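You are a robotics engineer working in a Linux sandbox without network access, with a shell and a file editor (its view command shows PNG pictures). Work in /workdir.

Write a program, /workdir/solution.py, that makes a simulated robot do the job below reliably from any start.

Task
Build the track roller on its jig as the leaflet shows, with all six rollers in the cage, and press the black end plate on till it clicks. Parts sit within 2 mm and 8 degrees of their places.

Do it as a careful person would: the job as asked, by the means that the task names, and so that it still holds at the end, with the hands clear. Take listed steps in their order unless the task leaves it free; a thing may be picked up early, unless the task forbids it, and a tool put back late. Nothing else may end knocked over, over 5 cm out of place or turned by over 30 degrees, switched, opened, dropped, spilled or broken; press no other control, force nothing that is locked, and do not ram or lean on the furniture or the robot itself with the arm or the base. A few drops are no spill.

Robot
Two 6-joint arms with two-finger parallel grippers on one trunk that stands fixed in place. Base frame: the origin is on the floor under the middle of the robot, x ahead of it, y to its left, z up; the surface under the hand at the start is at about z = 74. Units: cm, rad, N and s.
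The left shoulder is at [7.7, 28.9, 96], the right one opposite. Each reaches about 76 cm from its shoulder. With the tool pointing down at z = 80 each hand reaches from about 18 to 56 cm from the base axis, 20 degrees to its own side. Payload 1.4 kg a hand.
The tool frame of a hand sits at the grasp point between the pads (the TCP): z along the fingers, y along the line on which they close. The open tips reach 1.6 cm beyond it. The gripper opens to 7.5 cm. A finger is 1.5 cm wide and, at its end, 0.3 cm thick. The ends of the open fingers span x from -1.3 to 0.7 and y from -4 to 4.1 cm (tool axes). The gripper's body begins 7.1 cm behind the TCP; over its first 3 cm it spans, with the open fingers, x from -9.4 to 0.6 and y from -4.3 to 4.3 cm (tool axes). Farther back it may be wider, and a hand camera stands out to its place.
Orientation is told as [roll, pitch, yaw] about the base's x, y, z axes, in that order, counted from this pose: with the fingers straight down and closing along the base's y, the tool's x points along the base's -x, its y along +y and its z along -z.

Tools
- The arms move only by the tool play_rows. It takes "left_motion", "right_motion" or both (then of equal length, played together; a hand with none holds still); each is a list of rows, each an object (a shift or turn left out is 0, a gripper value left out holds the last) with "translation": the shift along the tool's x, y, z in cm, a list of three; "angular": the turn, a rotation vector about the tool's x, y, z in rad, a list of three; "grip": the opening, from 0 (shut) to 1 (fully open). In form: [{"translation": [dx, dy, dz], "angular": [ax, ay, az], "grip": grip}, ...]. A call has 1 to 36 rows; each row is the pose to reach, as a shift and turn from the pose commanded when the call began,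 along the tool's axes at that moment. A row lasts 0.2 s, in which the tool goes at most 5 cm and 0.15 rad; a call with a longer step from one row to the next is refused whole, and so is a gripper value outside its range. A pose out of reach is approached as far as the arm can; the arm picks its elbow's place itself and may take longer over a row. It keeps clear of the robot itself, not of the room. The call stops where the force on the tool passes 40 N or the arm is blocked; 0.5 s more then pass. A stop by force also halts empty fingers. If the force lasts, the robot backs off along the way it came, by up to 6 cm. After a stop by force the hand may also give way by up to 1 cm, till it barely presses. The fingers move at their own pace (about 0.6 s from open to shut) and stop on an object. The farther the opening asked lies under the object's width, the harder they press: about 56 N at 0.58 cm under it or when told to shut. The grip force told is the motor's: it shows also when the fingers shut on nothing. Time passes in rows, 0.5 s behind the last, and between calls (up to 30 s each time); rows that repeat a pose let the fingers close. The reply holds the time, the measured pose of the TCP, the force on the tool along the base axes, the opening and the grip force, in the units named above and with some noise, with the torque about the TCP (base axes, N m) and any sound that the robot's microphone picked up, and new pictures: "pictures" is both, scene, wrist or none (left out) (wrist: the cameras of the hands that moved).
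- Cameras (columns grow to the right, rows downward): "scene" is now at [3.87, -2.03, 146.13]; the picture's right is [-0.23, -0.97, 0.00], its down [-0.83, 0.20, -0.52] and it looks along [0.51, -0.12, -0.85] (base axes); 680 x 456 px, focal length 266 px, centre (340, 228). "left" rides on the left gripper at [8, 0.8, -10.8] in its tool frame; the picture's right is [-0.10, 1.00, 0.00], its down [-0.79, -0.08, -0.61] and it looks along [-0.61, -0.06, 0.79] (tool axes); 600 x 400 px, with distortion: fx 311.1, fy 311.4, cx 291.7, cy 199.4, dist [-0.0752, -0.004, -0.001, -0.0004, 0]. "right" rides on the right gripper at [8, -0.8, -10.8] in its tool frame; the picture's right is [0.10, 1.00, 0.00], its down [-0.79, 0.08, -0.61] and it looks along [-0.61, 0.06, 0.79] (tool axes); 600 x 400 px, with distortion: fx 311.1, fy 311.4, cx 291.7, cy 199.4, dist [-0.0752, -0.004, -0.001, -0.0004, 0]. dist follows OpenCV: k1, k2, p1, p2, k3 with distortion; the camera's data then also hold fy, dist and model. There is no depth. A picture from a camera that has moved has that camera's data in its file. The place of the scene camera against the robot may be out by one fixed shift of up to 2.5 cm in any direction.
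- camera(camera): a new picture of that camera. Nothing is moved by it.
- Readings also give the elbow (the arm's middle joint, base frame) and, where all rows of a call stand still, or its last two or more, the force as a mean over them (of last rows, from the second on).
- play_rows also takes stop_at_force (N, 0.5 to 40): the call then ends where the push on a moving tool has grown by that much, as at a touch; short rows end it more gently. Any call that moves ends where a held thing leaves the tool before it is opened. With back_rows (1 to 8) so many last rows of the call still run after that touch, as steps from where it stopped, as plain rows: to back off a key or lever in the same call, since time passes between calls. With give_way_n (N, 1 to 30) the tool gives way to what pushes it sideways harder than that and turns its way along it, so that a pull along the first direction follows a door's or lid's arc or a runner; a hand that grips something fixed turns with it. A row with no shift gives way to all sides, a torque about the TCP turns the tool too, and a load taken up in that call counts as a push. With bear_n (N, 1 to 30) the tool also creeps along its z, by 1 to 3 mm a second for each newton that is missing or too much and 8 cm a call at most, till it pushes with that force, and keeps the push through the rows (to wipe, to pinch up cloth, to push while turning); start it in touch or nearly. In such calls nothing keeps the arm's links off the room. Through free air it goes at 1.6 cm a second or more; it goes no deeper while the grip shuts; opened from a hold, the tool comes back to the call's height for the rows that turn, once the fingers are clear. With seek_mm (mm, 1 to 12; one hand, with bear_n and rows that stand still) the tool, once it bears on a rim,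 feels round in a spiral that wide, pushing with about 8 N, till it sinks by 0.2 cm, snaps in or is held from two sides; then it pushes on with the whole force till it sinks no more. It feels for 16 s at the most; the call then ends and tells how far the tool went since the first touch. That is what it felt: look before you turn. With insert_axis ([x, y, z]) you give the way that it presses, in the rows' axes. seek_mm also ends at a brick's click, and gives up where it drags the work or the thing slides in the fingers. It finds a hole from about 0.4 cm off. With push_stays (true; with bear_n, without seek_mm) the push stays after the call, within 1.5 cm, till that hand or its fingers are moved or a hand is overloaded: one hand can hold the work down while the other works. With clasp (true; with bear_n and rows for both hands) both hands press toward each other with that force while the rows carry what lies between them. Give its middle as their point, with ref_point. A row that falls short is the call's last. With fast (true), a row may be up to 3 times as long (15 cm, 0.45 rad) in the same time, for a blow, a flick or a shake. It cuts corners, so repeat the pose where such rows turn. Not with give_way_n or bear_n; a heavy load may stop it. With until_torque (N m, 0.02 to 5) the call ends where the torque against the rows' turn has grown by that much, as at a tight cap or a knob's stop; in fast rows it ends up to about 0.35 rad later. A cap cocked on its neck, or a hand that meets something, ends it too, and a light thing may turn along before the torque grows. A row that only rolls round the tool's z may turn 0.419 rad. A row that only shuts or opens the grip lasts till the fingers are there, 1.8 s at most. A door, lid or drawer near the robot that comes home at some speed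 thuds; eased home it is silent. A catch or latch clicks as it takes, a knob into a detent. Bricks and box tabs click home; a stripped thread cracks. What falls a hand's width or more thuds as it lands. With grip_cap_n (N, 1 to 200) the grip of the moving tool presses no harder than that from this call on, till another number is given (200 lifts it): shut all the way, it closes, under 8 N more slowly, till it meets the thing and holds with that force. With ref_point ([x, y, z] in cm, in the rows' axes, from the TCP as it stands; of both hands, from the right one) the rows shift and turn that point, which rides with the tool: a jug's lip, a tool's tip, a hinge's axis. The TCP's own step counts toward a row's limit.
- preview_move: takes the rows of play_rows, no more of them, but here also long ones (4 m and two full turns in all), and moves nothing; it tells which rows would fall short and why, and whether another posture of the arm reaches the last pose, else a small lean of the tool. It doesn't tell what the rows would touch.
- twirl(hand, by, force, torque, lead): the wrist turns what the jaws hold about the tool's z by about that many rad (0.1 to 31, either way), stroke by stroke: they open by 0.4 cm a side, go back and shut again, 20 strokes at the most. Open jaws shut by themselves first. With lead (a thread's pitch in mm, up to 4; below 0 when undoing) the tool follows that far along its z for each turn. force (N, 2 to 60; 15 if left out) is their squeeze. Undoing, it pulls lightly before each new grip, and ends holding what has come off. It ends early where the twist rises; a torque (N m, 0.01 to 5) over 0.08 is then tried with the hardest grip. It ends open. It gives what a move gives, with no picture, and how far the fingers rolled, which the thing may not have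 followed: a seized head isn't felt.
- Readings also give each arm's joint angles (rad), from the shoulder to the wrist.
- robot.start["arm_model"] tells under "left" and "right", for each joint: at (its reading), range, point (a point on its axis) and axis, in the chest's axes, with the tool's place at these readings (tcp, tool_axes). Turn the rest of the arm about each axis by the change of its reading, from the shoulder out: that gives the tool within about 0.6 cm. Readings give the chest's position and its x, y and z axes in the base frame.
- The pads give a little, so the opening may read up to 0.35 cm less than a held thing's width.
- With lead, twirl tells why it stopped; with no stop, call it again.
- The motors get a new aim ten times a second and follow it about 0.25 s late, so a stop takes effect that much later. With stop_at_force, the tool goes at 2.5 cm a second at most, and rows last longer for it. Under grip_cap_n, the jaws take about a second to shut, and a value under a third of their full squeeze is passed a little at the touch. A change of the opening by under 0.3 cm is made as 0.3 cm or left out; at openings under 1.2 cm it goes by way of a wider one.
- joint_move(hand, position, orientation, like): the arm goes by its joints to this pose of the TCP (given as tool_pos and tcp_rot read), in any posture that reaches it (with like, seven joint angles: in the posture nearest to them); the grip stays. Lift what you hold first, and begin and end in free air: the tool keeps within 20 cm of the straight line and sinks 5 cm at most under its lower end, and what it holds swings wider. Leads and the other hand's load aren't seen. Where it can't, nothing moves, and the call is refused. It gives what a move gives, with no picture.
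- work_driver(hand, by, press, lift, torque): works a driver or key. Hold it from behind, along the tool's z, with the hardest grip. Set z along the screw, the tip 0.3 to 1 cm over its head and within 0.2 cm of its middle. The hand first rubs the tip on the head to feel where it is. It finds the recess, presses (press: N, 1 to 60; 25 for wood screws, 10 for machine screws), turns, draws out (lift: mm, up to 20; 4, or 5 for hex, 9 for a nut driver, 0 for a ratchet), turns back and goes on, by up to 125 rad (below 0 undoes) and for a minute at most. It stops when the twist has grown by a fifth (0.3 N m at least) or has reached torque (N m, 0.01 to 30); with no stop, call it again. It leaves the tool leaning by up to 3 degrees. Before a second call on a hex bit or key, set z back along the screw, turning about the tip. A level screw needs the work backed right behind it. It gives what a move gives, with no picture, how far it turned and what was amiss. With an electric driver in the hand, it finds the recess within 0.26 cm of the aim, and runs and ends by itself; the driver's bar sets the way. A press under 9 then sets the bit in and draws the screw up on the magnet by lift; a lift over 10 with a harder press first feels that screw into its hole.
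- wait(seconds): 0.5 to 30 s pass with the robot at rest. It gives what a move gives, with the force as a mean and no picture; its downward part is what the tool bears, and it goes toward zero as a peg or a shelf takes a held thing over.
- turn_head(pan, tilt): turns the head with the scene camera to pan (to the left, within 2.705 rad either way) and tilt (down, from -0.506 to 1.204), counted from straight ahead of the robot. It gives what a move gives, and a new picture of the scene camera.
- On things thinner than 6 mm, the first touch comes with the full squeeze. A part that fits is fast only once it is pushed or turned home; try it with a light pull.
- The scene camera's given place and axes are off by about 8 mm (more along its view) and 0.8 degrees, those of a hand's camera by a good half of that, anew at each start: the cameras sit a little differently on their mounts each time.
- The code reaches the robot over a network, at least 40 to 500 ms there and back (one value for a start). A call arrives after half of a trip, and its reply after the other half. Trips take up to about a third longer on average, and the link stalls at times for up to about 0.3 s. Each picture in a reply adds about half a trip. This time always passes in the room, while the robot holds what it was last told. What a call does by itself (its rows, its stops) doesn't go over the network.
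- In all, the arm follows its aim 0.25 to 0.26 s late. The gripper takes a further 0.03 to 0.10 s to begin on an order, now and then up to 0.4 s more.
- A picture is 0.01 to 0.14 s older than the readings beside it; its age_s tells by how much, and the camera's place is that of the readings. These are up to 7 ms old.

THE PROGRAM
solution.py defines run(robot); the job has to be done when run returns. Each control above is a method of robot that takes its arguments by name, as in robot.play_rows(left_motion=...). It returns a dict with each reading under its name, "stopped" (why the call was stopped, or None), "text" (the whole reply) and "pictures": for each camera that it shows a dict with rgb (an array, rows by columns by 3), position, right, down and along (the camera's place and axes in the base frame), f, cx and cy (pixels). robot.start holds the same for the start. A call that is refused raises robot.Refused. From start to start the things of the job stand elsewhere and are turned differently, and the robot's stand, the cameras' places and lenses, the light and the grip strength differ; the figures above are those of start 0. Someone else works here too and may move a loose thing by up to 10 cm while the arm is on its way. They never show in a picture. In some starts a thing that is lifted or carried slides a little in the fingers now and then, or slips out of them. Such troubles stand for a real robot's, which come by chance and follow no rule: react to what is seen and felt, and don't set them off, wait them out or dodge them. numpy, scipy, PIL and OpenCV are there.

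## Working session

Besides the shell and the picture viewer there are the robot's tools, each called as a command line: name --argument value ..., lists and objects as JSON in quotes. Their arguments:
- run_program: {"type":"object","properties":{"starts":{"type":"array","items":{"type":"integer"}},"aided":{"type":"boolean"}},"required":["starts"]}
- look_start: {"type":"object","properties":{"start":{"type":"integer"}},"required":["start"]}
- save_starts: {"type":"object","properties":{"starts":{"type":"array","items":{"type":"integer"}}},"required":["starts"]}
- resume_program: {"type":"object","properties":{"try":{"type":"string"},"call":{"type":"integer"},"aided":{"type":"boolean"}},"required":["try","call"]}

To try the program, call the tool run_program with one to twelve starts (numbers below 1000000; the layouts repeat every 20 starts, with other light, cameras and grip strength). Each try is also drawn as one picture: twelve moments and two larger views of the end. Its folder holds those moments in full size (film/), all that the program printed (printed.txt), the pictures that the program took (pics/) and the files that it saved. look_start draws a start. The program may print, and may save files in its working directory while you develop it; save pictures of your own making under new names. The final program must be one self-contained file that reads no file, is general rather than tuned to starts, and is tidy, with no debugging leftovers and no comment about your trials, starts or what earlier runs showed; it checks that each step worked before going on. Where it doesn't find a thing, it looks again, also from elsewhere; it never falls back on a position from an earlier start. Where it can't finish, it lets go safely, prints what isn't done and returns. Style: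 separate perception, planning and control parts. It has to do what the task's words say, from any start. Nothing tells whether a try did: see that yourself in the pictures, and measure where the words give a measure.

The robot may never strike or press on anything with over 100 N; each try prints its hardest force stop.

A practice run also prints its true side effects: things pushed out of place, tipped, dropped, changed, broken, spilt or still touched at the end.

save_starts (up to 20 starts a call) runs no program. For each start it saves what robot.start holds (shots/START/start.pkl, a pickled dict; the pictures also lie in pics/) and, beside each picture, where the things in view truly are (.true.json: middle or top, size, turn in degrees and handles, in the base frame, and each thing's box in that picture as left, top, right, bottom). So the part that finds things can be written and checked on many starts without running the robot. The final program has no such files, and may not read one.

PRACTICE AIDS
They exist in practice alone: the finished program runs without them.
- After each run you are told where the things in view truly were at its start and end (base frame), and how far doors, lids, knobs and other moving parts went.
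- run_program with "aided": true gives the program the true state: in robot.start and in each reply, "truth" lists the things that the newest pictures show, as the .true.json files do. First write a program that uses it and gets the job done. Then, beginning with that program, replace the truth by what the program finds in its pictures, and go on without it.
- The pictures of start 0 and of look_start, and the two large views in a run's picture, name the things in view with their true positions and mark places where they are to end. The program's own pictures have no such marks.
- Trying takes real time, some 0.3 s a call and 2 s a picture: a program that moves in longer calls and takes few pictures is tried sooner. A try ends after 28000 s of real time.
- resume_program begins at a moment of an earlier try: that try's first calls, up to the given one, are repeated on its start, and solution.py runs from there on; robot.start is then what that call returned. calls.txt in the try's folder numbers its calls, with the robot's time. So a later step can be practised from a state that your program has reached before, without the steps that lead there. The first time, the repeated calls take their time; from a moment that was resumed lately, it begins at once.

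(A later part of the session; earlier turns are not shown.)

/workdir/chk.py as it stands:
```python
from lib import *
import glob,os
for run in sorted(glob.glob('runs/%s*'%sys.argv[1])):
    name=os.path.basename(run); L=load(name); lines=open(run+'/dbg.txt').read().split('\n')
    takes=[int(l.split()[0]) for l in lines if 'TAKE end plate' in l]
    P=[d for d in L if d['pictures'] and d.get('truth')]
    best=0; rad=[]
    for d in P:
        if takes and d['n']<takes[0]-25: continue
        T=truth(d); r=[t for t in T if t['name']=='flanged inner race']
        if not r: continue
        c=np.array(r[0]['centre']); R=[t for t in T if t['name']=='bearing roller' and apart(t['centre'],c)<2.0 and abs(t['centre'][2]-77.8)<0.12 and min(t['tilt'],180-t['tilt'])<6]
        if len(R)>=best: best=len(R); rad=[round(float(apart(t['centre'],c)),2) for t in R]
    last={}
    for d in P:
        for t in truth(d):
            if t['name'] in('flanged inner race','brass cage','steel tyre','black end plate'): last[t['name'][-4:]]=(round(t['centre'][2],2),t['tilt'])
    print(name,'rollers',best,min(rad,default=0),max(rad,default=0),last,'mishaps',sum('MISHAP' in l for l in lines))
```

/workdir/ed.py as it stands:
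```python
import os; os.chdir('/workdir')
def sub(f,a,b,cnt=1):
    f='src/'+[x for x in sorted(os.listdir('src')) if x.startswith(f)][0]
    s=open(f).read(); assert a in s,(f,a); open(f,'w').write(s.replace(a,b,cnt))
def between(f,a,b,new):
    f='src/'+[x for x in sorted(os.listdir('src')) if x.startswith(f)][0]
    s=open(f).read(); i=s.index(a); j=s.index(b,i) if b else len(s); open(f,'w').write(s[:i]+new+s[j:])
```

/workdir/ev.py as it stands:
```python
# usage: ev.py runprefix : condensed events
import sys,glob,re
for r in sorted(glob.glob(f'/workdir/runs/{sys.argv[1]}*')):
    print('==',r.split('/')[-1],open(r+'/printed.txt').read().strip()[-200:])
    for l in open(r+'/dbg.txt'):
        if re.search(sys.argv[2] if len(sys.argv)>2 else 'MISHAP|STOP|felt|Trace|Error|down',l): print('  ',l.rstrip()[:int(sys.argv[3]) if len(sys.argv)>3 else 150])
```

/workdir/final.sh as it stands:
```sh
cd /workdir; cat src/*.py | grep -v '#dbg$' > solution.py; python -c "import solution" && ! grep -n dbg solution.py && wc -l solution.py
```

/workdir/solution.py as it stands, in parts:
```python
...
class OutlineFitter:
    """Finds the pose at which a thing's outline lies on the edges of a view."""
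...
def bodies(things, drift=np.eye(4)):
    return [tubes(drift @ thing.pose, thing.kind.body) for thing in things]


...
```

run_program --starts '[424,440,454,445,451,460,474,463,466,472,477,468]' --aided true

```text
start 424: the program ran to its end; ended at 1168 s after 454 calls; force stops 0; side effects: none; picture: runs/035_start424/film.png
truly, at the start (base frame, cm): flanged inner race middle [44.1, -28.2, 75.8], turned -156.0 degrees; brass cage middle [42.4, 4.7, 74.9], turned 153.0 degrees; steel tyre middle [33.3, 3.5, 75.2], turned 74.0 degrees; bearing roller middle [51.2, -17.0, 75.0], turned 131.0 degrees; bearing roller middle [32.1, -27.2, 75.0], turned -135.0 degrees; bearing roller middle [50.4, -0.2, 75.0], turned 174.0 degrees; bearing roller middle [46.1, -20.5, 75.0], turned 173.0 degrees; bearing roller middle [24.6, 0.1, 75.0], turned -124.0 degrees; black end plate middle [45.3, -13.0, 74.4], turned -12.0 degrees; green steel type middle [34.9, -35.3, 77.0], turned -90.0 degrees; purple steel type middle [39.7, -35.3, 77.0], turned -90.0 degrees; red steel type middle [34.9, -39.7, 77.0], turned 0.0 degrees; white steel type middle [39.7, -39.7, 77.0], turned -180.0 degrees; type block middle [37.3, -37.5, 75.1], turned -90.0 degrees; roller block middle [32.3, -20.0, 74.6], turned -90.0 degrees; blue hose plug middle [32.9, 26.4, 74.7], turned -180.0 degrees
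truly, at the end (base frame, cm): flanged inner race middle [33.8, -6.5, 77.8], turned -116.0 degrees; steel tyre middle [33.8, -6.5, 77.7], turned 55.0 degrees; bearing roller middle [33.7, -8.2, 77.8], turned 90.0 degrees; black end plate middle [33.8, -6.5, 79.3], turned 8.0 degrees; red hose plug middle [28.4, 41.9, 74.7], turned -180.0 degrees; red steel type middle [34.9, -39.7, 77.0], turned 0.0 degrees; green steel type middle [34.9, -35.3, 77.0], turned -90.0 degrees; white steel type middle [39.7, -39.7, 77.0], turned -180.0 degrees; green hose plug middle [23.9, 28.9, 74.7], turned -180.0 degrees; type block middle [37.3, -37.5, 75.1], turned -90.0 degrees; yellow hose plug middle [37.4, 39.9, 74.7], turned -180.0 degrees; purple steel type middle [39.7, -35.3, 77.0], turned -90.0 degrees; blue steel type middle [34.9, -66.3, 77.0], turned 0.0 degrees; blue hose plug middle [32.9, 26.4, 74.7], turned -180.0 degrees; brass wedge middle [45.8, -58.0, 77.2], turned -90.0 degrees; yellow steel type middle [39.7, -66.3, 77.0], turned -90.0 degrees
The track roller is built.

start 440: the program ran to its end; ended at 1193 s after 470 calls; force stops 0; side effects: none; picture: runs/035_start440/film.png
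truly, at the start (base frame, cm): flanged inner race middle [52.4, 16.5, 75.8], turned -125.0 degrees; brass cage middle [50.9, -0.3, 74.9], turned -179.0 degrees; steel tyre middle [56.6, -10.3, 75.2], turned 2.0 degrees; bearing roller middle [33.3, -2.2, 75.0], turned -107.0 degrees; bearing roller middle [56.3, 5.4, 75.0], turned 36.0 degrees; bearing roller middle [41.4, 8.9, 75.0], turned -5.0 degrees; bearing roller middle [60.7, -29.3, 75.0], turned 150.0 degrees; bearing roller middle [26.9, -22.4, 75.0], turned -19.0 degrees; bearing roller middle [35.5, -10.6, 75.0], turned -127.0 degrees; black end plate middle [54.2, -20.5, 74.4], turned 48.0 degrees; roller block middle [42.3, -20.0, 74.6], turned -90.0 degrees; green steel type middle [44.9, -35.3, 77.0], turned -90.0 degrees; purple steel type middle [49.7, -35.3, 77.0], turned -90.0 degrees; red steel type middle [44.9, -39.7, 77.0], turned 0.0 degrees; green hose plug middle [33.9, 28.9, 74.7], turned -180.0 degrees; type block middle [47.3, -37.5, 75.1], turned -90.0 degrees
truly, at the end (base frame, cm): flanged inner race middle [43.8, -6.5, 77.8], turned -179.0 degrees; brass cage middle [43.8, -6.5, 77.4], turned 151.0 degrees; steel tyre middle [43.8, -6.6, 77.7], turned 13.0 degrees; bearing roller middle [42.3, -7.4, 77.8], turned 32.0 degrees; bearing roller middle [42.3, -5.7, 77.8], turned -16.0 degrees; black end plate middle [43.8, -6.5, 79.3], turned 67.0 degrees; red hose plug middle [38.4, 41.9, 74.7], turned -180.0 degrees; red steel type middle [44.9, -39.7, 77.0], turned 0.0 degrees; green hose plug middle [33.9, 28.9, 74.7], turned -180.0 degrees; green steel type middle [44.9, -35.3, 77.0], turned -90.0 degrees; type block middle [47.3, -37.5, 75.1], turned -90.0 degrees; white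 steel type middle [49.7, -39.7, 77.0], turned -180.0 degrees; blue steel type middle [44.9, -66.3, 77.0], turned 0.0 degrees; purple steel type middle [49.7, -35.3, 77.0], turned -90.0 degrees; yellow hose plug middle [47.4, 39.9, 74.7], turned -180.0 degrees; orange steel type middle [44.9, -70.7, 77.0], turned -90.0 degrees
The track roller is built.

start 454: the program ran to its end; ended at 1603 s after 578 calls; force stops 0; side effects: none; picture: runs/035_start454/film.png
truly, at the start (base frame, cm): flanged inner race middle [37.8, 1.2, 75.8], turned 70.0 degrees; brass cage middle [49.0, 23.3, 74.9], turned -5.0 degrees; steel tyre middle [62.4, 4.3, 75.2], turned -165.0 degrees; bearing roller middle [32.3, -5.1, 75.0], turned 101.0 degrees; bearing roller middle [36.7, -12.1, 75.0], turned 63.0 degrees; bearing roller middle [46.2, -19.1, 75.0], turned 104.0 degrees; bearing roller middle [48.9, -3.7, 74.6], turned 179.0 degrees; bearing roller middle [55.8, 6.9, 75.0], turned -15.0 degrees; bearing roller middle [54.0, 15.8, 75.0], turned 26.0 degrees; black end plate middle [63.3, -7.1, 74.4], turned -46.0 degrees; roller block middle [47.3, -10.0, 74.6], turned -90.0 degrees; green steel type middle [49.9, -25.3, 77.0], turned -90.0 degrees; red steel type middle [49.9, -29.7, 77.0], turned 0.0 degrees; purple steel type middle [54.7, -25.3, 77.0], turned -90.0 degrees; green hose plug middle [38.9, 38.9, 74.7], turned -180.0 degrees; type block middle [52.3, -27.5, 75.1], turned -90.0 degrees
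truly, at the end (base frame, cm): flanged inner race middle [48.8, 3.5, 77.8], turned 82.0 degrees; steel tyre middle [48.7, 3.5, 77.7], turned -173.0 degrees; black end plate middle [48.8, 3.5, 79.3], turned -26.0 degrees; green hose plug middle [38.9, 38.9, 74.7], turned -180.0 degrees; red hose plug middle [43.4, 51.9, 74.7], turned -180.0 degrees; blue steel type middle [49.9, -56.3, 77.0], turned 0.0 degrees; blue hose plug middle [47.9, 36.4, 74.7], turned -180.0 degrees; orange steel type middle [49.9, -60.7, 77.0], turned -90.0 degrees; yellow hose plug middle [52.4, 49.9, 74.7], turned -180.0 degrees; red steel type middle [49.9, -29.7, 77.0], turned 0.0 degrees; type block middle [52.3, -58.5, 75.1], turned -90.0 degrees; yellow steel type middle [54.7, -56.3, 77.0], turned -90.0 degrees
The track roller is built.

start 445: the program ran to its end; ended at 1259 s after 488 calls; force stops 0; side effects: none; picture: runs/035_start445/film.png
truly, at the start (base frame, cm): flanged inner race middle [29.8, 15.5, 75.8], turned 60.0 degrees; brass cage middle [51.2, 12.9, 74.9], turned 57.0 degrees; steel tyre middle [39.9, 27.2, 75.2], turned -58.0 degrees; bearing roller middle [26.6, -2.7, 75.0], turned 120.0 degrees; bearing roller middle [26.1, 7.1, 75.0], turned -175.0 degrees; bearing roller middle [59.1, -4.8, 75.0], turned 134.0 degrees; bearing roller middle [57.8, -10.6, 75.0], turned -77.0 degrees; bearing roller middle [50.5, -4.7, 75.0], turned -139.0 degrees; bearing roller middle [41.1, 17.6, 75.0], turned 157.0 degrees; black end plate middle [51.0, 2.3, 74.4], turned 7.0 degrees; green hose plug middle [33.9, 38.9, 74.7], turned -180.0 degrees; red steel type middle [44.9, -29.7, 77.0], turned 0.0 degrees; blue hose plug middle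 [42.9, 36.4, 74.7], turned -180.0 degrees; blue steel type middle [44.9, -56.3, 77.0], turned 0.0 degrees; green steel type middle [44.9, -25.3, 77.0], turned -90.0 degrees; white steel type middle [49.7, -29.7, 77.0], turned -180.0 degrees
truly, at the end (base frame, cm): flanged inner race middle [43.8, 3.5, 77.8], turned 89.0 degrees; steel tyre middle [43.7, 3.5, 77.7], turned -8.0 degrees; black end plate middle [43.8, 3.5, 79.3], turned -35.0 degrees; green hose plug middle [33.9, 38.9, 74.7], turned -180.0 degrees; red hose plug middle [38.4, 51.9, 74.7], turned -180.0 degrees; blue steel type middle [44.9, -56.3, 77.0], turned 0.0 degrees; orange steel type middle [44.9, -60.7, 77.0], turned -90.0 degrees; blue hose plug middle [42.9, 36.4, 74.7], turned -180.0 degrees; yellow hose plug middle [47.4, 49.9, 74.7], turned -180.0 degrees; red steel type middle [44.9, -29.7, 77.0], turned 0.0 degrees; type block middle [47.3, -58.5, 75.1], turned -90.0 degrees; yellow steel type middle [49.7, -56.3, 77.0], turned -90.0 degrees; green steel type middle [44.9, -25.3, 77.0], turned -90.0 degrees; white steel type middle [49.7, -29.7, 77.0], turned -180.0 degrees; type block middle [47.3, -27.5, 75.1], turned -90.0 degrees; brass wedge middle [55.8, -48.0, 77.2], turned -90.0 degrees
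The track roller is built.

start 451: the program ran to its end; ended at 1227 s after 433 calls; force stops 0; side effects: none; picture: runs/035_start451/film.png
truly, at the start (base frame, cm): flanged inner race middle [39.7, 21.0, 75.8], turned -175.0 degrees; brass cage middle [57.7, 30.1, 74.9], turned 154.0 degrees; steel tyre middle [48.8, 26.0, 75.2], turned 170.0 degrees; bearing roller middle [35.6, 6.7, 75.0], turned 14.0 degrees; bearing roller middle [44.2, 5.4, 75.8], turned -28.0 degrees; bearing roller middle [58.5, 17.9, 75.0], turned -153.0 degrees; bearing roller middle [34.1, 10.2, 75.0], turned -95.0 degrees; bearing roller middle [51.2, 15.7, 75.0], turned 144.0 degrees; bearing roller middle [52.9, 8.6, 75.0], turned -52.0 degrees; black end plate middle [53.6, 1.8, 74.4], turned 159.0 degrees; green hose plug middle [33.9, 43.9, 74.7], turned -180.0 degrees; blue hose plug middle [42.9, 41.4, 74.7], turned -180.0 degrees; roller block middle [42.3, -5.0, 74.6], turned -90.0 degrees; green steel type middle [44.9, -20.3, 77.0], turned -90.0 degrees; red hose plug middle [38.4, 56.9, 74.7], turned -180.0 degrees; red steel type middle [44.9, -24.7, 77.0], turned 0.0 degrees
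truly, at the end (base frame, cm): flanged inner race middle [43.8, 8.5, 77.8], turned 165.0 degrees; steel tyre middle [43.8, 8.5, 77.7], turned 140.0 degrees; black end plate middle [43.8, 8.5, 79.3], turned 149.0 degrees; green hose plug middle [33.9, 43.9, 74.7], turned -180.0 degrees; red hose plug middle [38.4, 56.9, 74.7], turned -180.0 degrees; blue steel type middle [44.9, -51.3, 77.0], turned 0.0 degrees; orange steel type middle [44.9, -55.7, 77.0], turned -90.0 degrees; blue hose plug middle [42.9, 41.4, 74.7], turned -180.0 degrees; type block middle [47.3, -53.5, 75.1], turned -90.0 degrees; yellow steel type middle [49.7, -51.3, 77.0], turned -90.0 degrees; yellow hose plug middle [47.4, 54.9, 74.7], turned -180.0 degrees; red steel type middle [44.9, -24.7, 77.0], turned 0.0 degrees; brass wedge middle [55.8, -43.0, 77.2], turned -90.0 degrees
The track roller is built.

start 460: the program ran to its end; ended at 1250 s after 495 calls; force stops 0; side effects: none; picture: runs/035_start460/film.png
truly, at the start (base frame, cm): flanged inner race middle [52.4, 16.5, 75.8], turned -125.0 degrees; brass cage middle [50.9, -0.3, 74.9], turned -179.0 degrees; steel tyre middle [56.6, -10.3, 75.2], turned 2.0 degrees; bearing roller middle [33.3, -2.2, 75.0], turned -107.0 degrees; bearing roller middle [56.3, 5.4, 75.0], turned 36.0 degrees; bearing roller middle [41.4, 8.9, 75.0], turned -5.0 degrees; bearing roller middle [26.9, -22.4, 75.0], turned -19.0 degrees; bearing roller middle [35.5, -10.6, 75.0], turned -127.0 degrees; black end plate middle [54.2, -20.5, 74.4], turned 48.0 degrees; roller block middle [42.3, -20.0, 74.6], turned -90.0 degrees; red hose plug middle [38.4, 41.9, 74.7], turned -180.0 degrees; green steel type middle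 [44.9, -35.3, 77.0], turned -90.0 degrees; green hose plug middle [33.9, 28.9, 74.7], turned -180.0 degrees; purple steel type middle [49.7, -35.3, 77.0], turned -90.0 degrees; yellow hose plug middle [47.4, 39.9, 74.7], turned -180.0 degrees; red steel type middle [44.9, -39.7, 77.0], turned 0.0 degrees
truly, at the end (base frame, cm): flanged inner race middle [43.8, -6.5, 77.8], turned -157.0 degrees; brass cage middle [43.9, -6.5, 77.4], turned 151.0 degrees; steel tyre middle [43.9, -6.5, 77.7], turned 11.0 degrees; bearing roller middle [43.9, -8.2, 77.8], turned 43.0 degrees; bearing roller middle [42.4, -7.4, 77.8], turned 26.0 degrees; bearing roller middle [42.4, -5.7, 77.8], turned -14.0 degrees; bearing roller middle [43.8, -4.8, 77.8], turned 28.0 degrees; bearing roller middle [45.4, -7.4, 77.8], turned -112.0 degrees; black end plate middle [43.8, -6.5, 79.3], turned 97.0 degrees; red hose plug middle [38.4, 41.9, 74.7], turned -180.0 degrees; red steel type middle [44.9, -39.7, 77.0], turned 0.0 degrees; green hose plug middle [33.9, 28.9, 74.7], turned -180.0 degrees; green steel type middle [44.9, -35.3, 77.0], turned -90.0 degrees; type block middle [47.3, -37.5, 75.1], turned -90.0 degrees; white steel type middle [49.7, -39.7, 77.0], turned -180.0 degrees; blue steel type middle [44.9, -66.3, 77.0], turned 0.0 degrees
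The track roller is built.

start 474: the program ran to its end; ended at 1583 s after 561 calls; force stops 0; side effects: none; picture: runs/035_start474/film.png
truly, at the start (base frame, cm): flanged inner race middle [37.8, 1.2, 75.8], turned 70.0 degrees; brass cage middle [48.9, 23.3, 74.9], turned -5.0 degrees; steel tyre middle [62.4, 4.3, 75.2], turned -165.0 degrees; bearing roller middle [32.3, -5.1, 75.0], turned 101.0 degrees; bearing roller middle [36.7, -12.1, 75.0], turned 63.0 degrees; bearing roller middle [46.2, -19.0, 75.0], turned 104.0 degrees; bearing roller middle [48.9, -3.7, 74.6], turned 179.0 degrees; bearing roller middle [55.8, 6.9, 75.0], turned -15.0 degrees; bearing roller middle [54.0, 15.8, 75.0], turned 26.0 degrees; black end plate middle [63.3, -7.1, 74.4], turned -46.0 degrees; roller block middle [47.3, -10.0, 74.6], turned -90.0 degrees; green steel type middle [49.9, -25.3, 77.0], turned -90.0 degrees; red steel type middle [49.9, -29.7, 77.0], turned 0.0 degrees; purple steel type middle [54.7, -25.3, 77.0], turned -90.0 degrees; type block middle [52.3, -27.5, 75.1], turned -90.0 degrees; green hose plug middle [38.9, 38.9, 74.7], turned -180.0 degrees
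truly, at the end (base frame, cm): flanged inner race middle [48.8, 3.5, 77.8], turned 71.0 degrees; steel tyre middle [48.7, 3.5, 77.7], turned -174.0 degrees; black end plate middle [48.8, 3.5, 79.3], turned -26.0 degrees; green hose plug middle [38.9, 38.9, 74.7], turned -180.0 degrees; red hose plug middle [43.4, 51.9, 74.7], turned -180.0 degrees; blue hose plug middle [47.9, 36.4, 74.7], turned -180.0 degrees; blue steel type middle [49.9, -56.3, 77.0], turned 0.0 degrees; orange steel type middle [49.9, -60.7, 77.0], turned -90.0 degrees; yellow hose plug middle [52.4, 49.9, 74.7], turned -180.0 degrees; red steel type middle [49.9, -29.7, 77.0], turned 0.0 degrees; type block middle [52.3, -58.5, 75.1], turned -90.0 degrees; yellow steel type middle [54.7, -56.3, 77.0], turned -90.0 degrees
The track roller is built.

start 463: the program ran to its end; ended at 1374 s after 481 calls; force stops 0; side effects: none; picture: runs/035_start463/film.png
truly, at the start (base frame, cm): flanged inner race middle [33.6, 6.6, 75.8], turned -96.0 degrees; brass cage middle [18.5, 1.7, 74.9], turned 23.0 degrees; steel tyre middle [38.4, 19.1, 75.2], turned 153.0 degrees; bearing roller middle [44.1, 11.5, 75.0], turned -61.0 degrees; bearing roller middle [28.4, -12.7, 74.6], turned 80.0 degrees; bearing roller middle [26.7, 1.7, 75.0], turned 40.0 degrees; bearing roller middle [29.2, 18.7, 75.0], turned -102.0 degrees; bearing roller middle [25.8, -16.9, 75.0], turned -141.0 degrees; bearing roller middle [37.5, 12.4, 75.0], turned -9.0 degrees; black end plate middle [23.1, 10.8, 74.4], turned 65.0 degrees; blue hose plug middle [32.9, 31.4, 74.7], turned -180.0 degrees; green hose plug middle [23.9, 33.9, 74.7], turned -180.0 degrees; roller block middle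 [36.7, -12.9, 74.6], turned -79.0 degrees; yellow hose plug middle [37.4, 44.9, 74.7], turned -180.0 degrees; red hose plug middle [28.4, 46.9, 74.7], turned -180.0 degrees; green steel type middle [34.9, -30.3, 77.0], turned -90.0 degrees
truly, at the end (base frame, cm): flanged inner race middle [33.8, -1.5, 77.8], turned -67.0 degrees; steel tyre middle [33.8, -1.5, 77.7], turned 162.0 degrees; bearing roller middle [33.8, 0.2, 77.8], turned 15.0 degrees; bearing roller middle [35.2, -2.3, 77.8], turned -110.0 degrees; black end plate middle [33.8, -1.5, 79.3], turned -154.0 degrees; red hose plug middle [28.4, 46.9, 74.7], turned -180.0 degrees; green hose plug middle [23.9, 33.9, 74.7], turned -180.0 degrees; red steel type middle [34.9, -34.7, 77.0], turned 0.0 degrees; blue steel type middle [34.9, -61.3, 77.0], turned 0.0 degrees; yellow hose plug middle [37.4, 44.9, 74.7], turned -180.0 degrees; green steel type middle [34.9, -30.3, 77.0], turned -90.0 degrees; orange steel type middle [34.9, -65.7, 77.0], turned -90.0 degrees; white steel type middle [39.7, -34.7, 77.0], turned -180.0 degrees; yellow steel type middle [39.7, -61.3, 77.0], turned -90.0 degrees; blue hose plug middle [32.9, 31.4, 74.7], turned -180.0 degrees; type block middle [37.3, -32.5, 75.1], turned -90.0 degrees
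The track roller is built.

start 466: the program ran to its end; ended at 1205 s after 442 calls; force stops 0; side effects: none; picture: runs/035_start466/film.png
truly, at the start (base frame, cm): flanged inner race middle [34.2, 4.7, 75.8], turned -136.0 degrees; brass cage middle [19.9, 2.6, 74.9], turned 46.0 degrees; steel tyre middle [41.7, -15.4, 75.2], turned -160.0 degrees; bearing roller middle [40.6, -25.0, 75.0], turned -15.0 degrees; bearing roller middle [23.6, -37.0, 75.0], turned -79.0 degrees; bearing roller middle [41.4, 2.9, 75.0], turned -12.0 degrees; bearing roller middle [48.6, 1.1, 75.0], turned -42.0 degrees; bearing roller middle [21.7, -21.5, 75.0], turned 40.0 degrees; bearing roller middle [41.5, -34.1, 75.0], turned -81.0 degrees; black end plate middle [47.4, -23.7, 74.4], turned 98.0 degrees; green steel type middle [34.9, -40.3, 77.0], turned -90.0 degrees; roller block middle [32.3, -25.0, 74.6], turned -90.0 degrees; red steel type middle [34.9, -44.7, 77.0], turned 0.0 degrees; purple steel type middle [39.7, -40.3, 77.0], turned -90.0 degrees; type block middle [37.3, -42.5, 75.1], turned -90.0 degrees; white steel type middle [39.7, -44.7, 77.0], turned -180.0 degrees
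truly, at the end (base frame, cm): flanged inner race middle [33.8, -11.5, 77.8], turned -156.0 degrees; brass cage middle [33.8, -11.4, 77.4], turned -29.0 degrees; steel tyre middle [33.8, -11.4, 77.7], turned -98.0 degrees; bearing roller middle [35.2, -10.6, 77.8], turned 15.0 degrees; bearing roller middle [33.8, -13.1, 77.8], turned 122.0 degrees; bearing roller middle [35.3, -12.2, 77.8], turned 167.0 degrees; bearing roller middle [32.3, -12.3, 77.8], turned 78.0 degrees; bearing roller middle [32.4, -10.6, 77.8], turned 139.0 degrees; bearing roller middle [33.8, -9.8, 77.8], turned -72.0 degrees; black end plate middle [33.8, -11.5, 79.3], turned 148.0 degrees; red steel type middle [34.9, -44.7, 77.0], turned 0.0 degrees; green steel type middle [34.9, -40.3, 77.0], turned -90.0 degrees; red hose plug middle [28.4, 36.9, 74.7], turned -180.0 degrees; white steel type middle [39.7, -44.7, 77.0], turned -180.0 degrees; type block middle [37.3, -42.5, 75.1], turned -90.0 degrees; purple steel type middle [39.7, -40.3, 77.0], turned -90.0 degrees
The track roller is built.

start 472: the program ran to its end; ended at 1323 s after 466 calls; force stops 0; side effects: none; picture: runs/035_start472/film.png
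truly, at the start (base frame, cm): flanged inner race middle [23.1, 27.4, 75.8], turned 24.0 degrees; brass cage middle [33.5, 21.0, 74.9], turned 107.0 degrees; steel tyre middle [33.4, 32.8, 75.2], turned 135.0 degrees; bearing roller middle [23.1, 18.5, 75.0], turned -96.0 degrees; bearing roller middle [38.7, 19.8, 75.0], turned 130.0 degrees; bearing roller middle [42.8, 9.7, 75.0], turned 101.0 degrees; bearing roller middle [41.2, 1.6, 75.0], turned 1.0 degrees; bearing roller middle [35.6, 11.8, 75.8], turned 55.0 degrees; bearing roller middle [46.3, -0.3, 75.0], turned -100.0 degrees; black end plate middle [18.7, -2.0, 74.4], turned -68.0 degrees; red steel type middle [34.9, -24.7, 77.0], turned 0.0 degrees; blue steel type middle [34.9, -51.3, 77.0], turned 0.0 degrees; white steel type middle [39.7, -24.7, 77.0], turned -180.0 degrees; brass wedge middle [45.8, -43.0, 77.2], turned -90.0 degrees; yellow steel type middle [39.7, -51.3, 77.0], turned -90.0 degrees; green steel type middle [34.9, -20.3, 77.0], turned -90.0 degrees
truly, at the end (base frame, cm): flanged inner race middle [33.8, 8.5, 77.8], turned -90.0 degrees; steel tyre middle [33.7, 8.5, 77.7], turned 146.0 degrees; black end plate middle [33.8, 8.5, 79.3], turned 175.0 degrees; green hose plug middle [23.9, 43.9, 74.7], turned -180.0 degrees; blue steel type middle [34.9, -51.3, 77.0], turned 0.0 degrees; red hose plug middle [28.4, 56.9, 74.7], turned -180.0 degrees; orange steel type middle [34.9, -55.7, 77.0], turned -90.0 degrees; blue hose plug middle [32.9, 41.4, 74.7], turned -180.0 degrees; yellow steel type middle [39.7, -51.3, 77.0], turned -90.0 degrees; type block middle [37.3, -53.5, 75.1], turned -90.0 degrees; yellow hose plug middle [37.4, 54.9, 74.7], turned -180.0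 degrees; brass wedge middle [45.8, -43.0, 77.2], turned -90.0 degrees; red steel type middle [34.9, -24.7, 77.0], turned 0.0 degrees; wedge block middle [45.8, -43.0, 75.2], turned -90.0 degrees; white steel type middle [39.7, -24.7, 77.0], turned -180.0 degrees; green steel type middle [34.9, -20.3, 77.0], turned -90.0 degrees
The track roller is built.

start 477: the program ran to its end; ended at 1216 s after 465 calls; force stops 0; side effects: none; picture: runs/035_start477/film.png
truly, at the start (base frame, cm): flanged inner race middle [45.9, 18.7, 75.8], turned -10.0 degrees; brass cage middle [40.5, -13.8, 74.9], turned -120.0 degrees; steel tyre middle [57.4, 10.8, 75.2], turned -57.0 degrees; bearing roller middle [33.2, -9.8, 75.0], turned 89.0 degrees; bearing roller middle [45.7, -20.5, 75.0], turned -162.0 degrees; bearing roller middle [53.6, -13.4, 75.0], turned -125.0 degrees; bearing roller middle [37.0, 11.1, 75.0], turned 168.0 degrees; bearing roller middle [33.9, 3.9, 75.0], turned 67.0 degrees; bearing roller middle [33.7, -0.9, 75.0], turned -76.0 degrees; black end plate middle [28.7, 7.0, 74.4], turned -75.0 degrees; blue hose plug middle [18.8, 27.8, 74.7], turned -135.0 degrees; roller block middle [51.1, -5.4, 74.6], turned -45.0 degrees; leaflet middle [61.1, 30.6, 87.3], turned -41.0 degrees; green steel type middle [63.8, -14.4, 77.0], turned -45.0 degrees
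truly, at the end (base frame, cm): flanged inner race middle [42.6, 5.2, 77.8], turned -60.0 degrees; steel tyre middle [42.6, 5.2, 77.7], turned -67.0 degrees; black end plate middle [42.6, 5.2, 79.3], turned -84.0 degrees; hose chart middle [27.0, 65.9, 87.3], turned -45.0 degrees; blue hose plug middle [18.8, 27.8, 74.7], turned -135.0 degrees
The track roller is built.

start 468: the program ran to its end; ended at 1208 s after 452 calls; force stops 0; side effects: none; picture: runs/035_start468/film.png
truly, at the start (base frame, cm): flanged inner race middle [46.5, 6.4, 75.8], turned 95.0 degrees; brass cage middle [26.0, -10.4, 74.9], turned 97.0 degrees; steel tyre middle [39.4, 17.4, 75.2], turned 73.0 degrees; bearing roller middle [35.9, -13.4, 74.6], turned -180.0 degrees; bearing roller middle [21.6, -3.5, 75.0], turned 96.0 degrees; bearing roller middle [49.5, -7.6, 75.0], turned 97.0 degrees; bearing roller middle [25.8, -3.8, 75.0], turned -120.0 degrees; bearing roller middle [45.8, -23.9, 75.0], turned 104.0 degrees; bearing roller middle [56.2, -11.5, 75.0], turned -179.0 degrees; black end plate middle [25.1, -23.2, 74.4], turned -53.0 degrees; blue hose plug middle [37.9, 26.4, 74.7], turned -180.0 degrees; roller block middle [37.3, -20.0, 74.6], turned -90.0 degrees; green hose plug middle [28.9, 28.9, 74.7], turned -180.0 degrees; yellow hose plug middle [42.4, 39.9, 74.7], turned -180.0 degrees; red hose plug middle [33.4, 41.9, 74.7], turned -180.0 degrees; green steel type middle [39.9, -35.3, 77.0], turned -90.0 degrees
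truly, at the end (base frame, cm): flanged inner race middle [38.8, -6.5, 77.8], turned 74.0 degrees; steel tyre middle [38.8, -6.5, 77.7], turned 43.0 degrees; black end plate middle [38.8, -6.5, 79.3], turned -93.0 degrees; red hose plug middle [33.4, 41.9, 74.7], turned -180.0 degrees; red steel type middle [39.9, -39.7, 77.0], turned 0.0 degrees; green hose plug middle [28.9, 28.9, 74.7], turned -180.0 degrees; green steel type middle [39.9, -35.3, 77.0], turned -90.0 degrees; yellow hose plug middle [42.4, 39.9, 74.7], turned -180.0 degrees; white steel type middle [44.7, -39.7, 77.0], turned -180.0 degrees; type block middle [42.3, -37.5, 75.1], turned -90.0 degrees; blue steel type middle [39.9, -66.3, 77.0], turned 0.0 degrees; purple steel type middle [44.7, -35.3, 77.0], turned -90.0 degrees; blue hose plug middle [37.9, 26.4, 74.7], turned -180.0 degrees; orange steel type middle [39.9, -70.7, 77.0], turned -90.0 degrees; yellow steel type middle [44.7, -66.3, 77.0], turned -90.0 degrees; type block middle [42.3, -68.5, 75.1], turned -90.0 degrees
The track roller is built.
```

```bash
cd /workdir && python chk.py 035 && python ev.py 035 'MISHAP|STOP|felt|Trace|Error|down'; cat runs/035_start468/printed.txt
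```

```text
035_start424 rollers 6 1.66 1.75 {'race': (77.8, 0), 'cage': (77.4, 0), 'tyre': (77.7, 0), 'late': (79.3, 0)} mishaps 0
035_start440 rollers 6 1.66 1.75 {'race': (77.8, 0), 'cage': (77.4, 0), 'tyre': (77.7, 0), 'late': (79.3, 0)} mishaps 1
035_start445 rollers 6 1.58 1.8 {'race': (77.8, 0), 'cage': (77.4, 0), 'tyre': (77.7, 0), 'late': (79.3, 0)} mishaps 0
035_start451 rollers 6 1.66 1.81 {'race': (77.8, 0), 'cage': (77.4, 0), 'tyre': (77.7, 0), 'late': (79.3, 0)} mishaps 0
035_start454 rollers 6 1.61 1.7 {'race': (77.8, 0), 'cage': (77.4, 0), 'tyre': (77.7, 0), 'late': (79.3, 0)} mishaps 0
035_start460 rollers 6 1.61 1.84 {'race': (77.8, 0), 'cage': (77.4, 0), 'tyre': (77.7, 0), 'late': (79.3, 0)} mishaps 1
035_start463 rollers 6 1.61 1.7 {'race': (77.8, 0), 'cage': (77.4, 0), 'tyre': (77.7, 0), 'late': (79.3, 0)} mishaps 0
035_start466 rollers 6 1.6 1.7 {'race': (77.8, 0), 'cage': (77.4, 0), 'tyre': (77.7, 0), 'late': (79.3, 0)} mishaps 0
035_start468 rollers 6 1.6 1.75 {'race': (77.8, 0), 'cage': (77.4, 0), 'tyre': (77.7, 0), 'late': (79.3, 0)} mishaps 0
035_start472 rollers 6 1.66 1.8 {'race': (77.8, 0), 'cage': (77.4, 0), 'tyre': (77.7, 0), 'late': (79.3, 0)} mishaps 0
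035_start474 rollers 6 1.61 1.75 {'race': (77.8, 0), 'cage': (77.4, 0), 'tyre': (77.7, 0), 'late': (79.3, 0)} mishaps 0
035_start477 rollers 6 1.58 1.77 {'race': (77.8, 0), 'cage': (77.4, 0), 'tyre': (77.7, 0), 'late': (79.3, 0)} mishaps 0
== 035_start424 The track roller is built.
   221   felt -1.16 [-0.2 1.5 4.7]
== 035_start440 The track roller is built.
   81 STOPPED stopped in row 7 (left hand): the held thing left the tool; the commanded pose is now the measured one
   81 MISHAP the inner race left the fingers
   226   felt -5.87 [-1.3 -0.9 4.3]
== 035_start445 The track roller is built.
   308   felt -0.57 [1.3 0.7 4.8]
   328   felt 1.86 [1.5 0.7 5.0]
== 035_start451 The track roller is built.
   83   down [26.4 6.4 74.0] [0.5 0.8 0.5]
== 035_start454 The track roller is built.
   89   down [36.0 17.6 74.0] [0.1 0.2 0.2]
   206   felt -1.05 [-1.4 -0.9 4.8]
   223   felt -0.20 [-1.4 -0.8 4.8]
   259   down [45.6 14.4 74.0] [-0.3 0.4 -0.1]
   324   felt 1.80 [-1.4 0.8 5.0]
   401   felt -1.28 [1.4 -0.8 4.7]
   409   felt 1.70 [1.5 -0.8 5.0]
   419   felt 1.06 [1.9 -1.0 5.0]
   431   felt -0.48 [1.4 -0.7 4.8]
   442   felt -6.81 [1.6 -0.7 4.2]
   477   felt -0.35 [1.4 0.8 4.8]
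   490   felt 0.32 [1.4 0.9 4.9]
   501   felt 1.15 [1.9 1.2 5.0]
== 035_start460 The track roller is built.
   395 MISHAP the roller sits awry in the fingers
== 035_start463 The track roller is built.
   364   down [39.2 -22.4 74.0] [0.3 1.5 -1.4]
   381   down [44.0 -22.4 74.0] [-0.1 1.0 -0.6]
== 035_start466 The track roller is built.
== 035_start468 The track roller is built.
   245   down [28.0 0.0 74.0] [-0.1 0.0 2.9]
   266   down [28.0 4.8 74.0] [1.6 1.1 2.5]
   323   felt -10.67 [0.2 -1.6 3.8]
== 035_start472 The track roller is built.
   84   down [42.4 27.2 74.0] [0.1 -0.4 0.6]
== 035_start474 The track roller is built.
   85   down [36.0 9.6 74.0] [0.0 -0.1 1.2]
   217   felt -0.06 [-1.5 0.9 4.9]
   256   down [32.8 12.8 74.0] [0.4 0.8 0.3]
   384   felt -6.54 [-0.0 -1.7 4.2]
   478   felt -3.66 [1.5 0.8 4.5]
== 035_start477 The track roller is built.
   275   felt -4.86 [0.1 1.6 4.4]
   309   felt 0.68 [-1.3 0.8 4.9]
The track roller is built.
```

View /workdir/runs/035_start468/film.png

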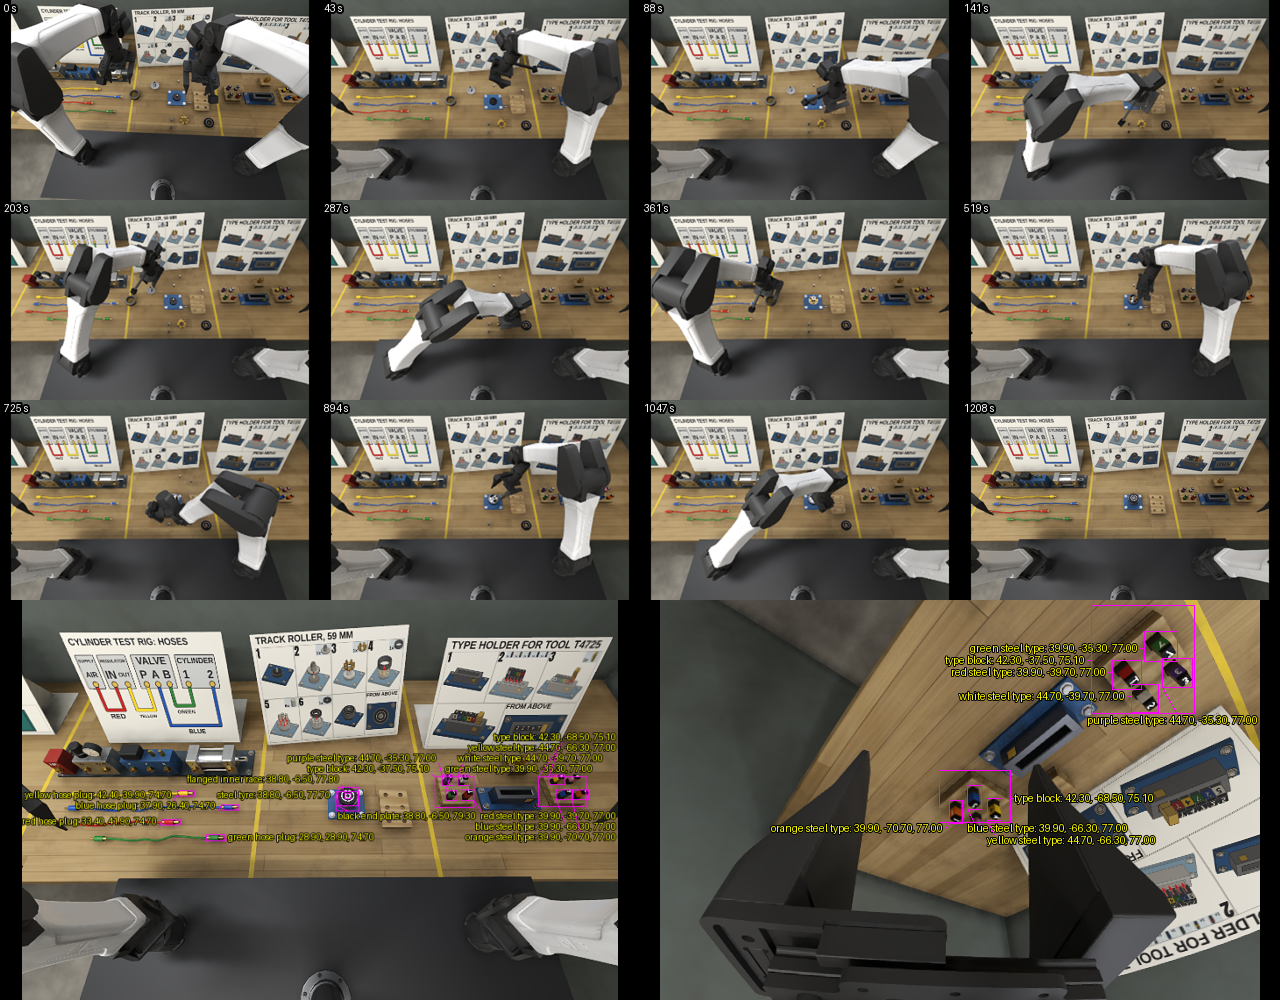

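```bash
cd /workdir && python wrapfmt.py; sh final.sh; awk 'length>100' solution.py; sed -n 1,60p solution.py; grep -n -i "truth\|open(\|pickle\|print(" solution.py
```

```text
e2_c 
        fitter = OutlineFitter(view, prong_tips_outline,
                               (), bodies(around, turned) + list(blockers))
2839 solution.py
"""Builds the track roller on its jig: race, cage, tyre, six rollers, end plate.

Lengths are in cm and angles in rad. Poses are 4 x 4 matrices. The room's frame is
the base frame, tied to the jig, so that both arms and all cameras agree on it.
"""
from dataclasses import dataclass
from functools import cached_property, partial
from itertools import product

import cv2
import numpy as np
from scipy import ndimage
from scipy.optimize import least_squares
from scipy.spatial.transform import Rotation

# ======================================================================================
# Geometry
# ======================================================================================

X, Y, Z = np.eye(3)
TABLE = 74.0
FINGERS_DOWN = np.diag([-1.0, 1.0, -1.0, 1.0])


def shift(offset):
    """The pose(s) that shift by offset."""
    offset = np.asarray(offset, float)
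    pose = np.zeros(offset.shape[:-1] + (4, 4)) + np.eye(4)
    pose[..., :3, 3] = offset
    return pose


def turn(axis, angle):
    """The pose(s) that turn about coordinate axis 0, 1 or 2."""
    angle = np.asarray(angle, float)
    pose = np.zeros(angle.shape + (4, 4)) + np.eye(4)
    i, j = (axis + 1) % 3, (axis + 2) % 3
    pose[..., i, i] = pose[..., j, j] = np.cos(angle)
    pose[..., j, i] = np.sin(angle)
    pose[..., i, j] = -np.sin(angle)
    return pose


def nudge(step):
    """The pose made of a shift, step[:3], and a rotation vector, step[3:]."""
    pose = shift(step[:3])
    pose[:3, :3] = cv2.Rodrigues(np.array(step[3:], float))[0]
    return pose


def swivel(point, rotation):
    """The pose that turns about a point."""
    return shift(point) @ rotation @ shift(-point)


def step_between(start, end):
    """The step for which start @ nudge(step) is end."""
    change = invert(start) @ end
    return np.r_[change[:3, 3], Rotation.from_matrix(change[:3, :3]).as_rotvec()]

2168:    def open(self, opening):
2207:            self.hand.open(opening)
2283:        hand.open(FULL_OPENING)
2496:            hand.open(kind.opening)
2525:        hand.open(kind.opening)
2539:            hand.open(rescue_opening(kind))
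2566:        hand.open(rescue_opening(kind))
2630:        hand.open(release_opening(part.kind))
2829:        print(f"Nothing is done: {trouble}.")
2833:        print("The track roller is built.")
2835:        print(f"Not done: {trouble}; {job.undone()}.")
2839:        print(f"The hands are not clear: {trouble}.")
```

```bash
cd /workdir && python - <<'E'
from ed import *
sub('e2','''        fitter = OutlineFitter(view, prong_tips_outline,
                               (), bodies(around, turned) + list(blockers))
''','''        hiding = bodies(around, turned) + list(blockers)
        fitter = OutlineFitter(view, prong_tips_outline, (), hiding)
''')
E
sh final.sh; awk 'length>100' solution.py; cp solution.py bak/final_a.py; python -m pyflakes solution.py 2>&1 | head
```

```text
2839 solution.py
python3.13: No module named pyflakes
```

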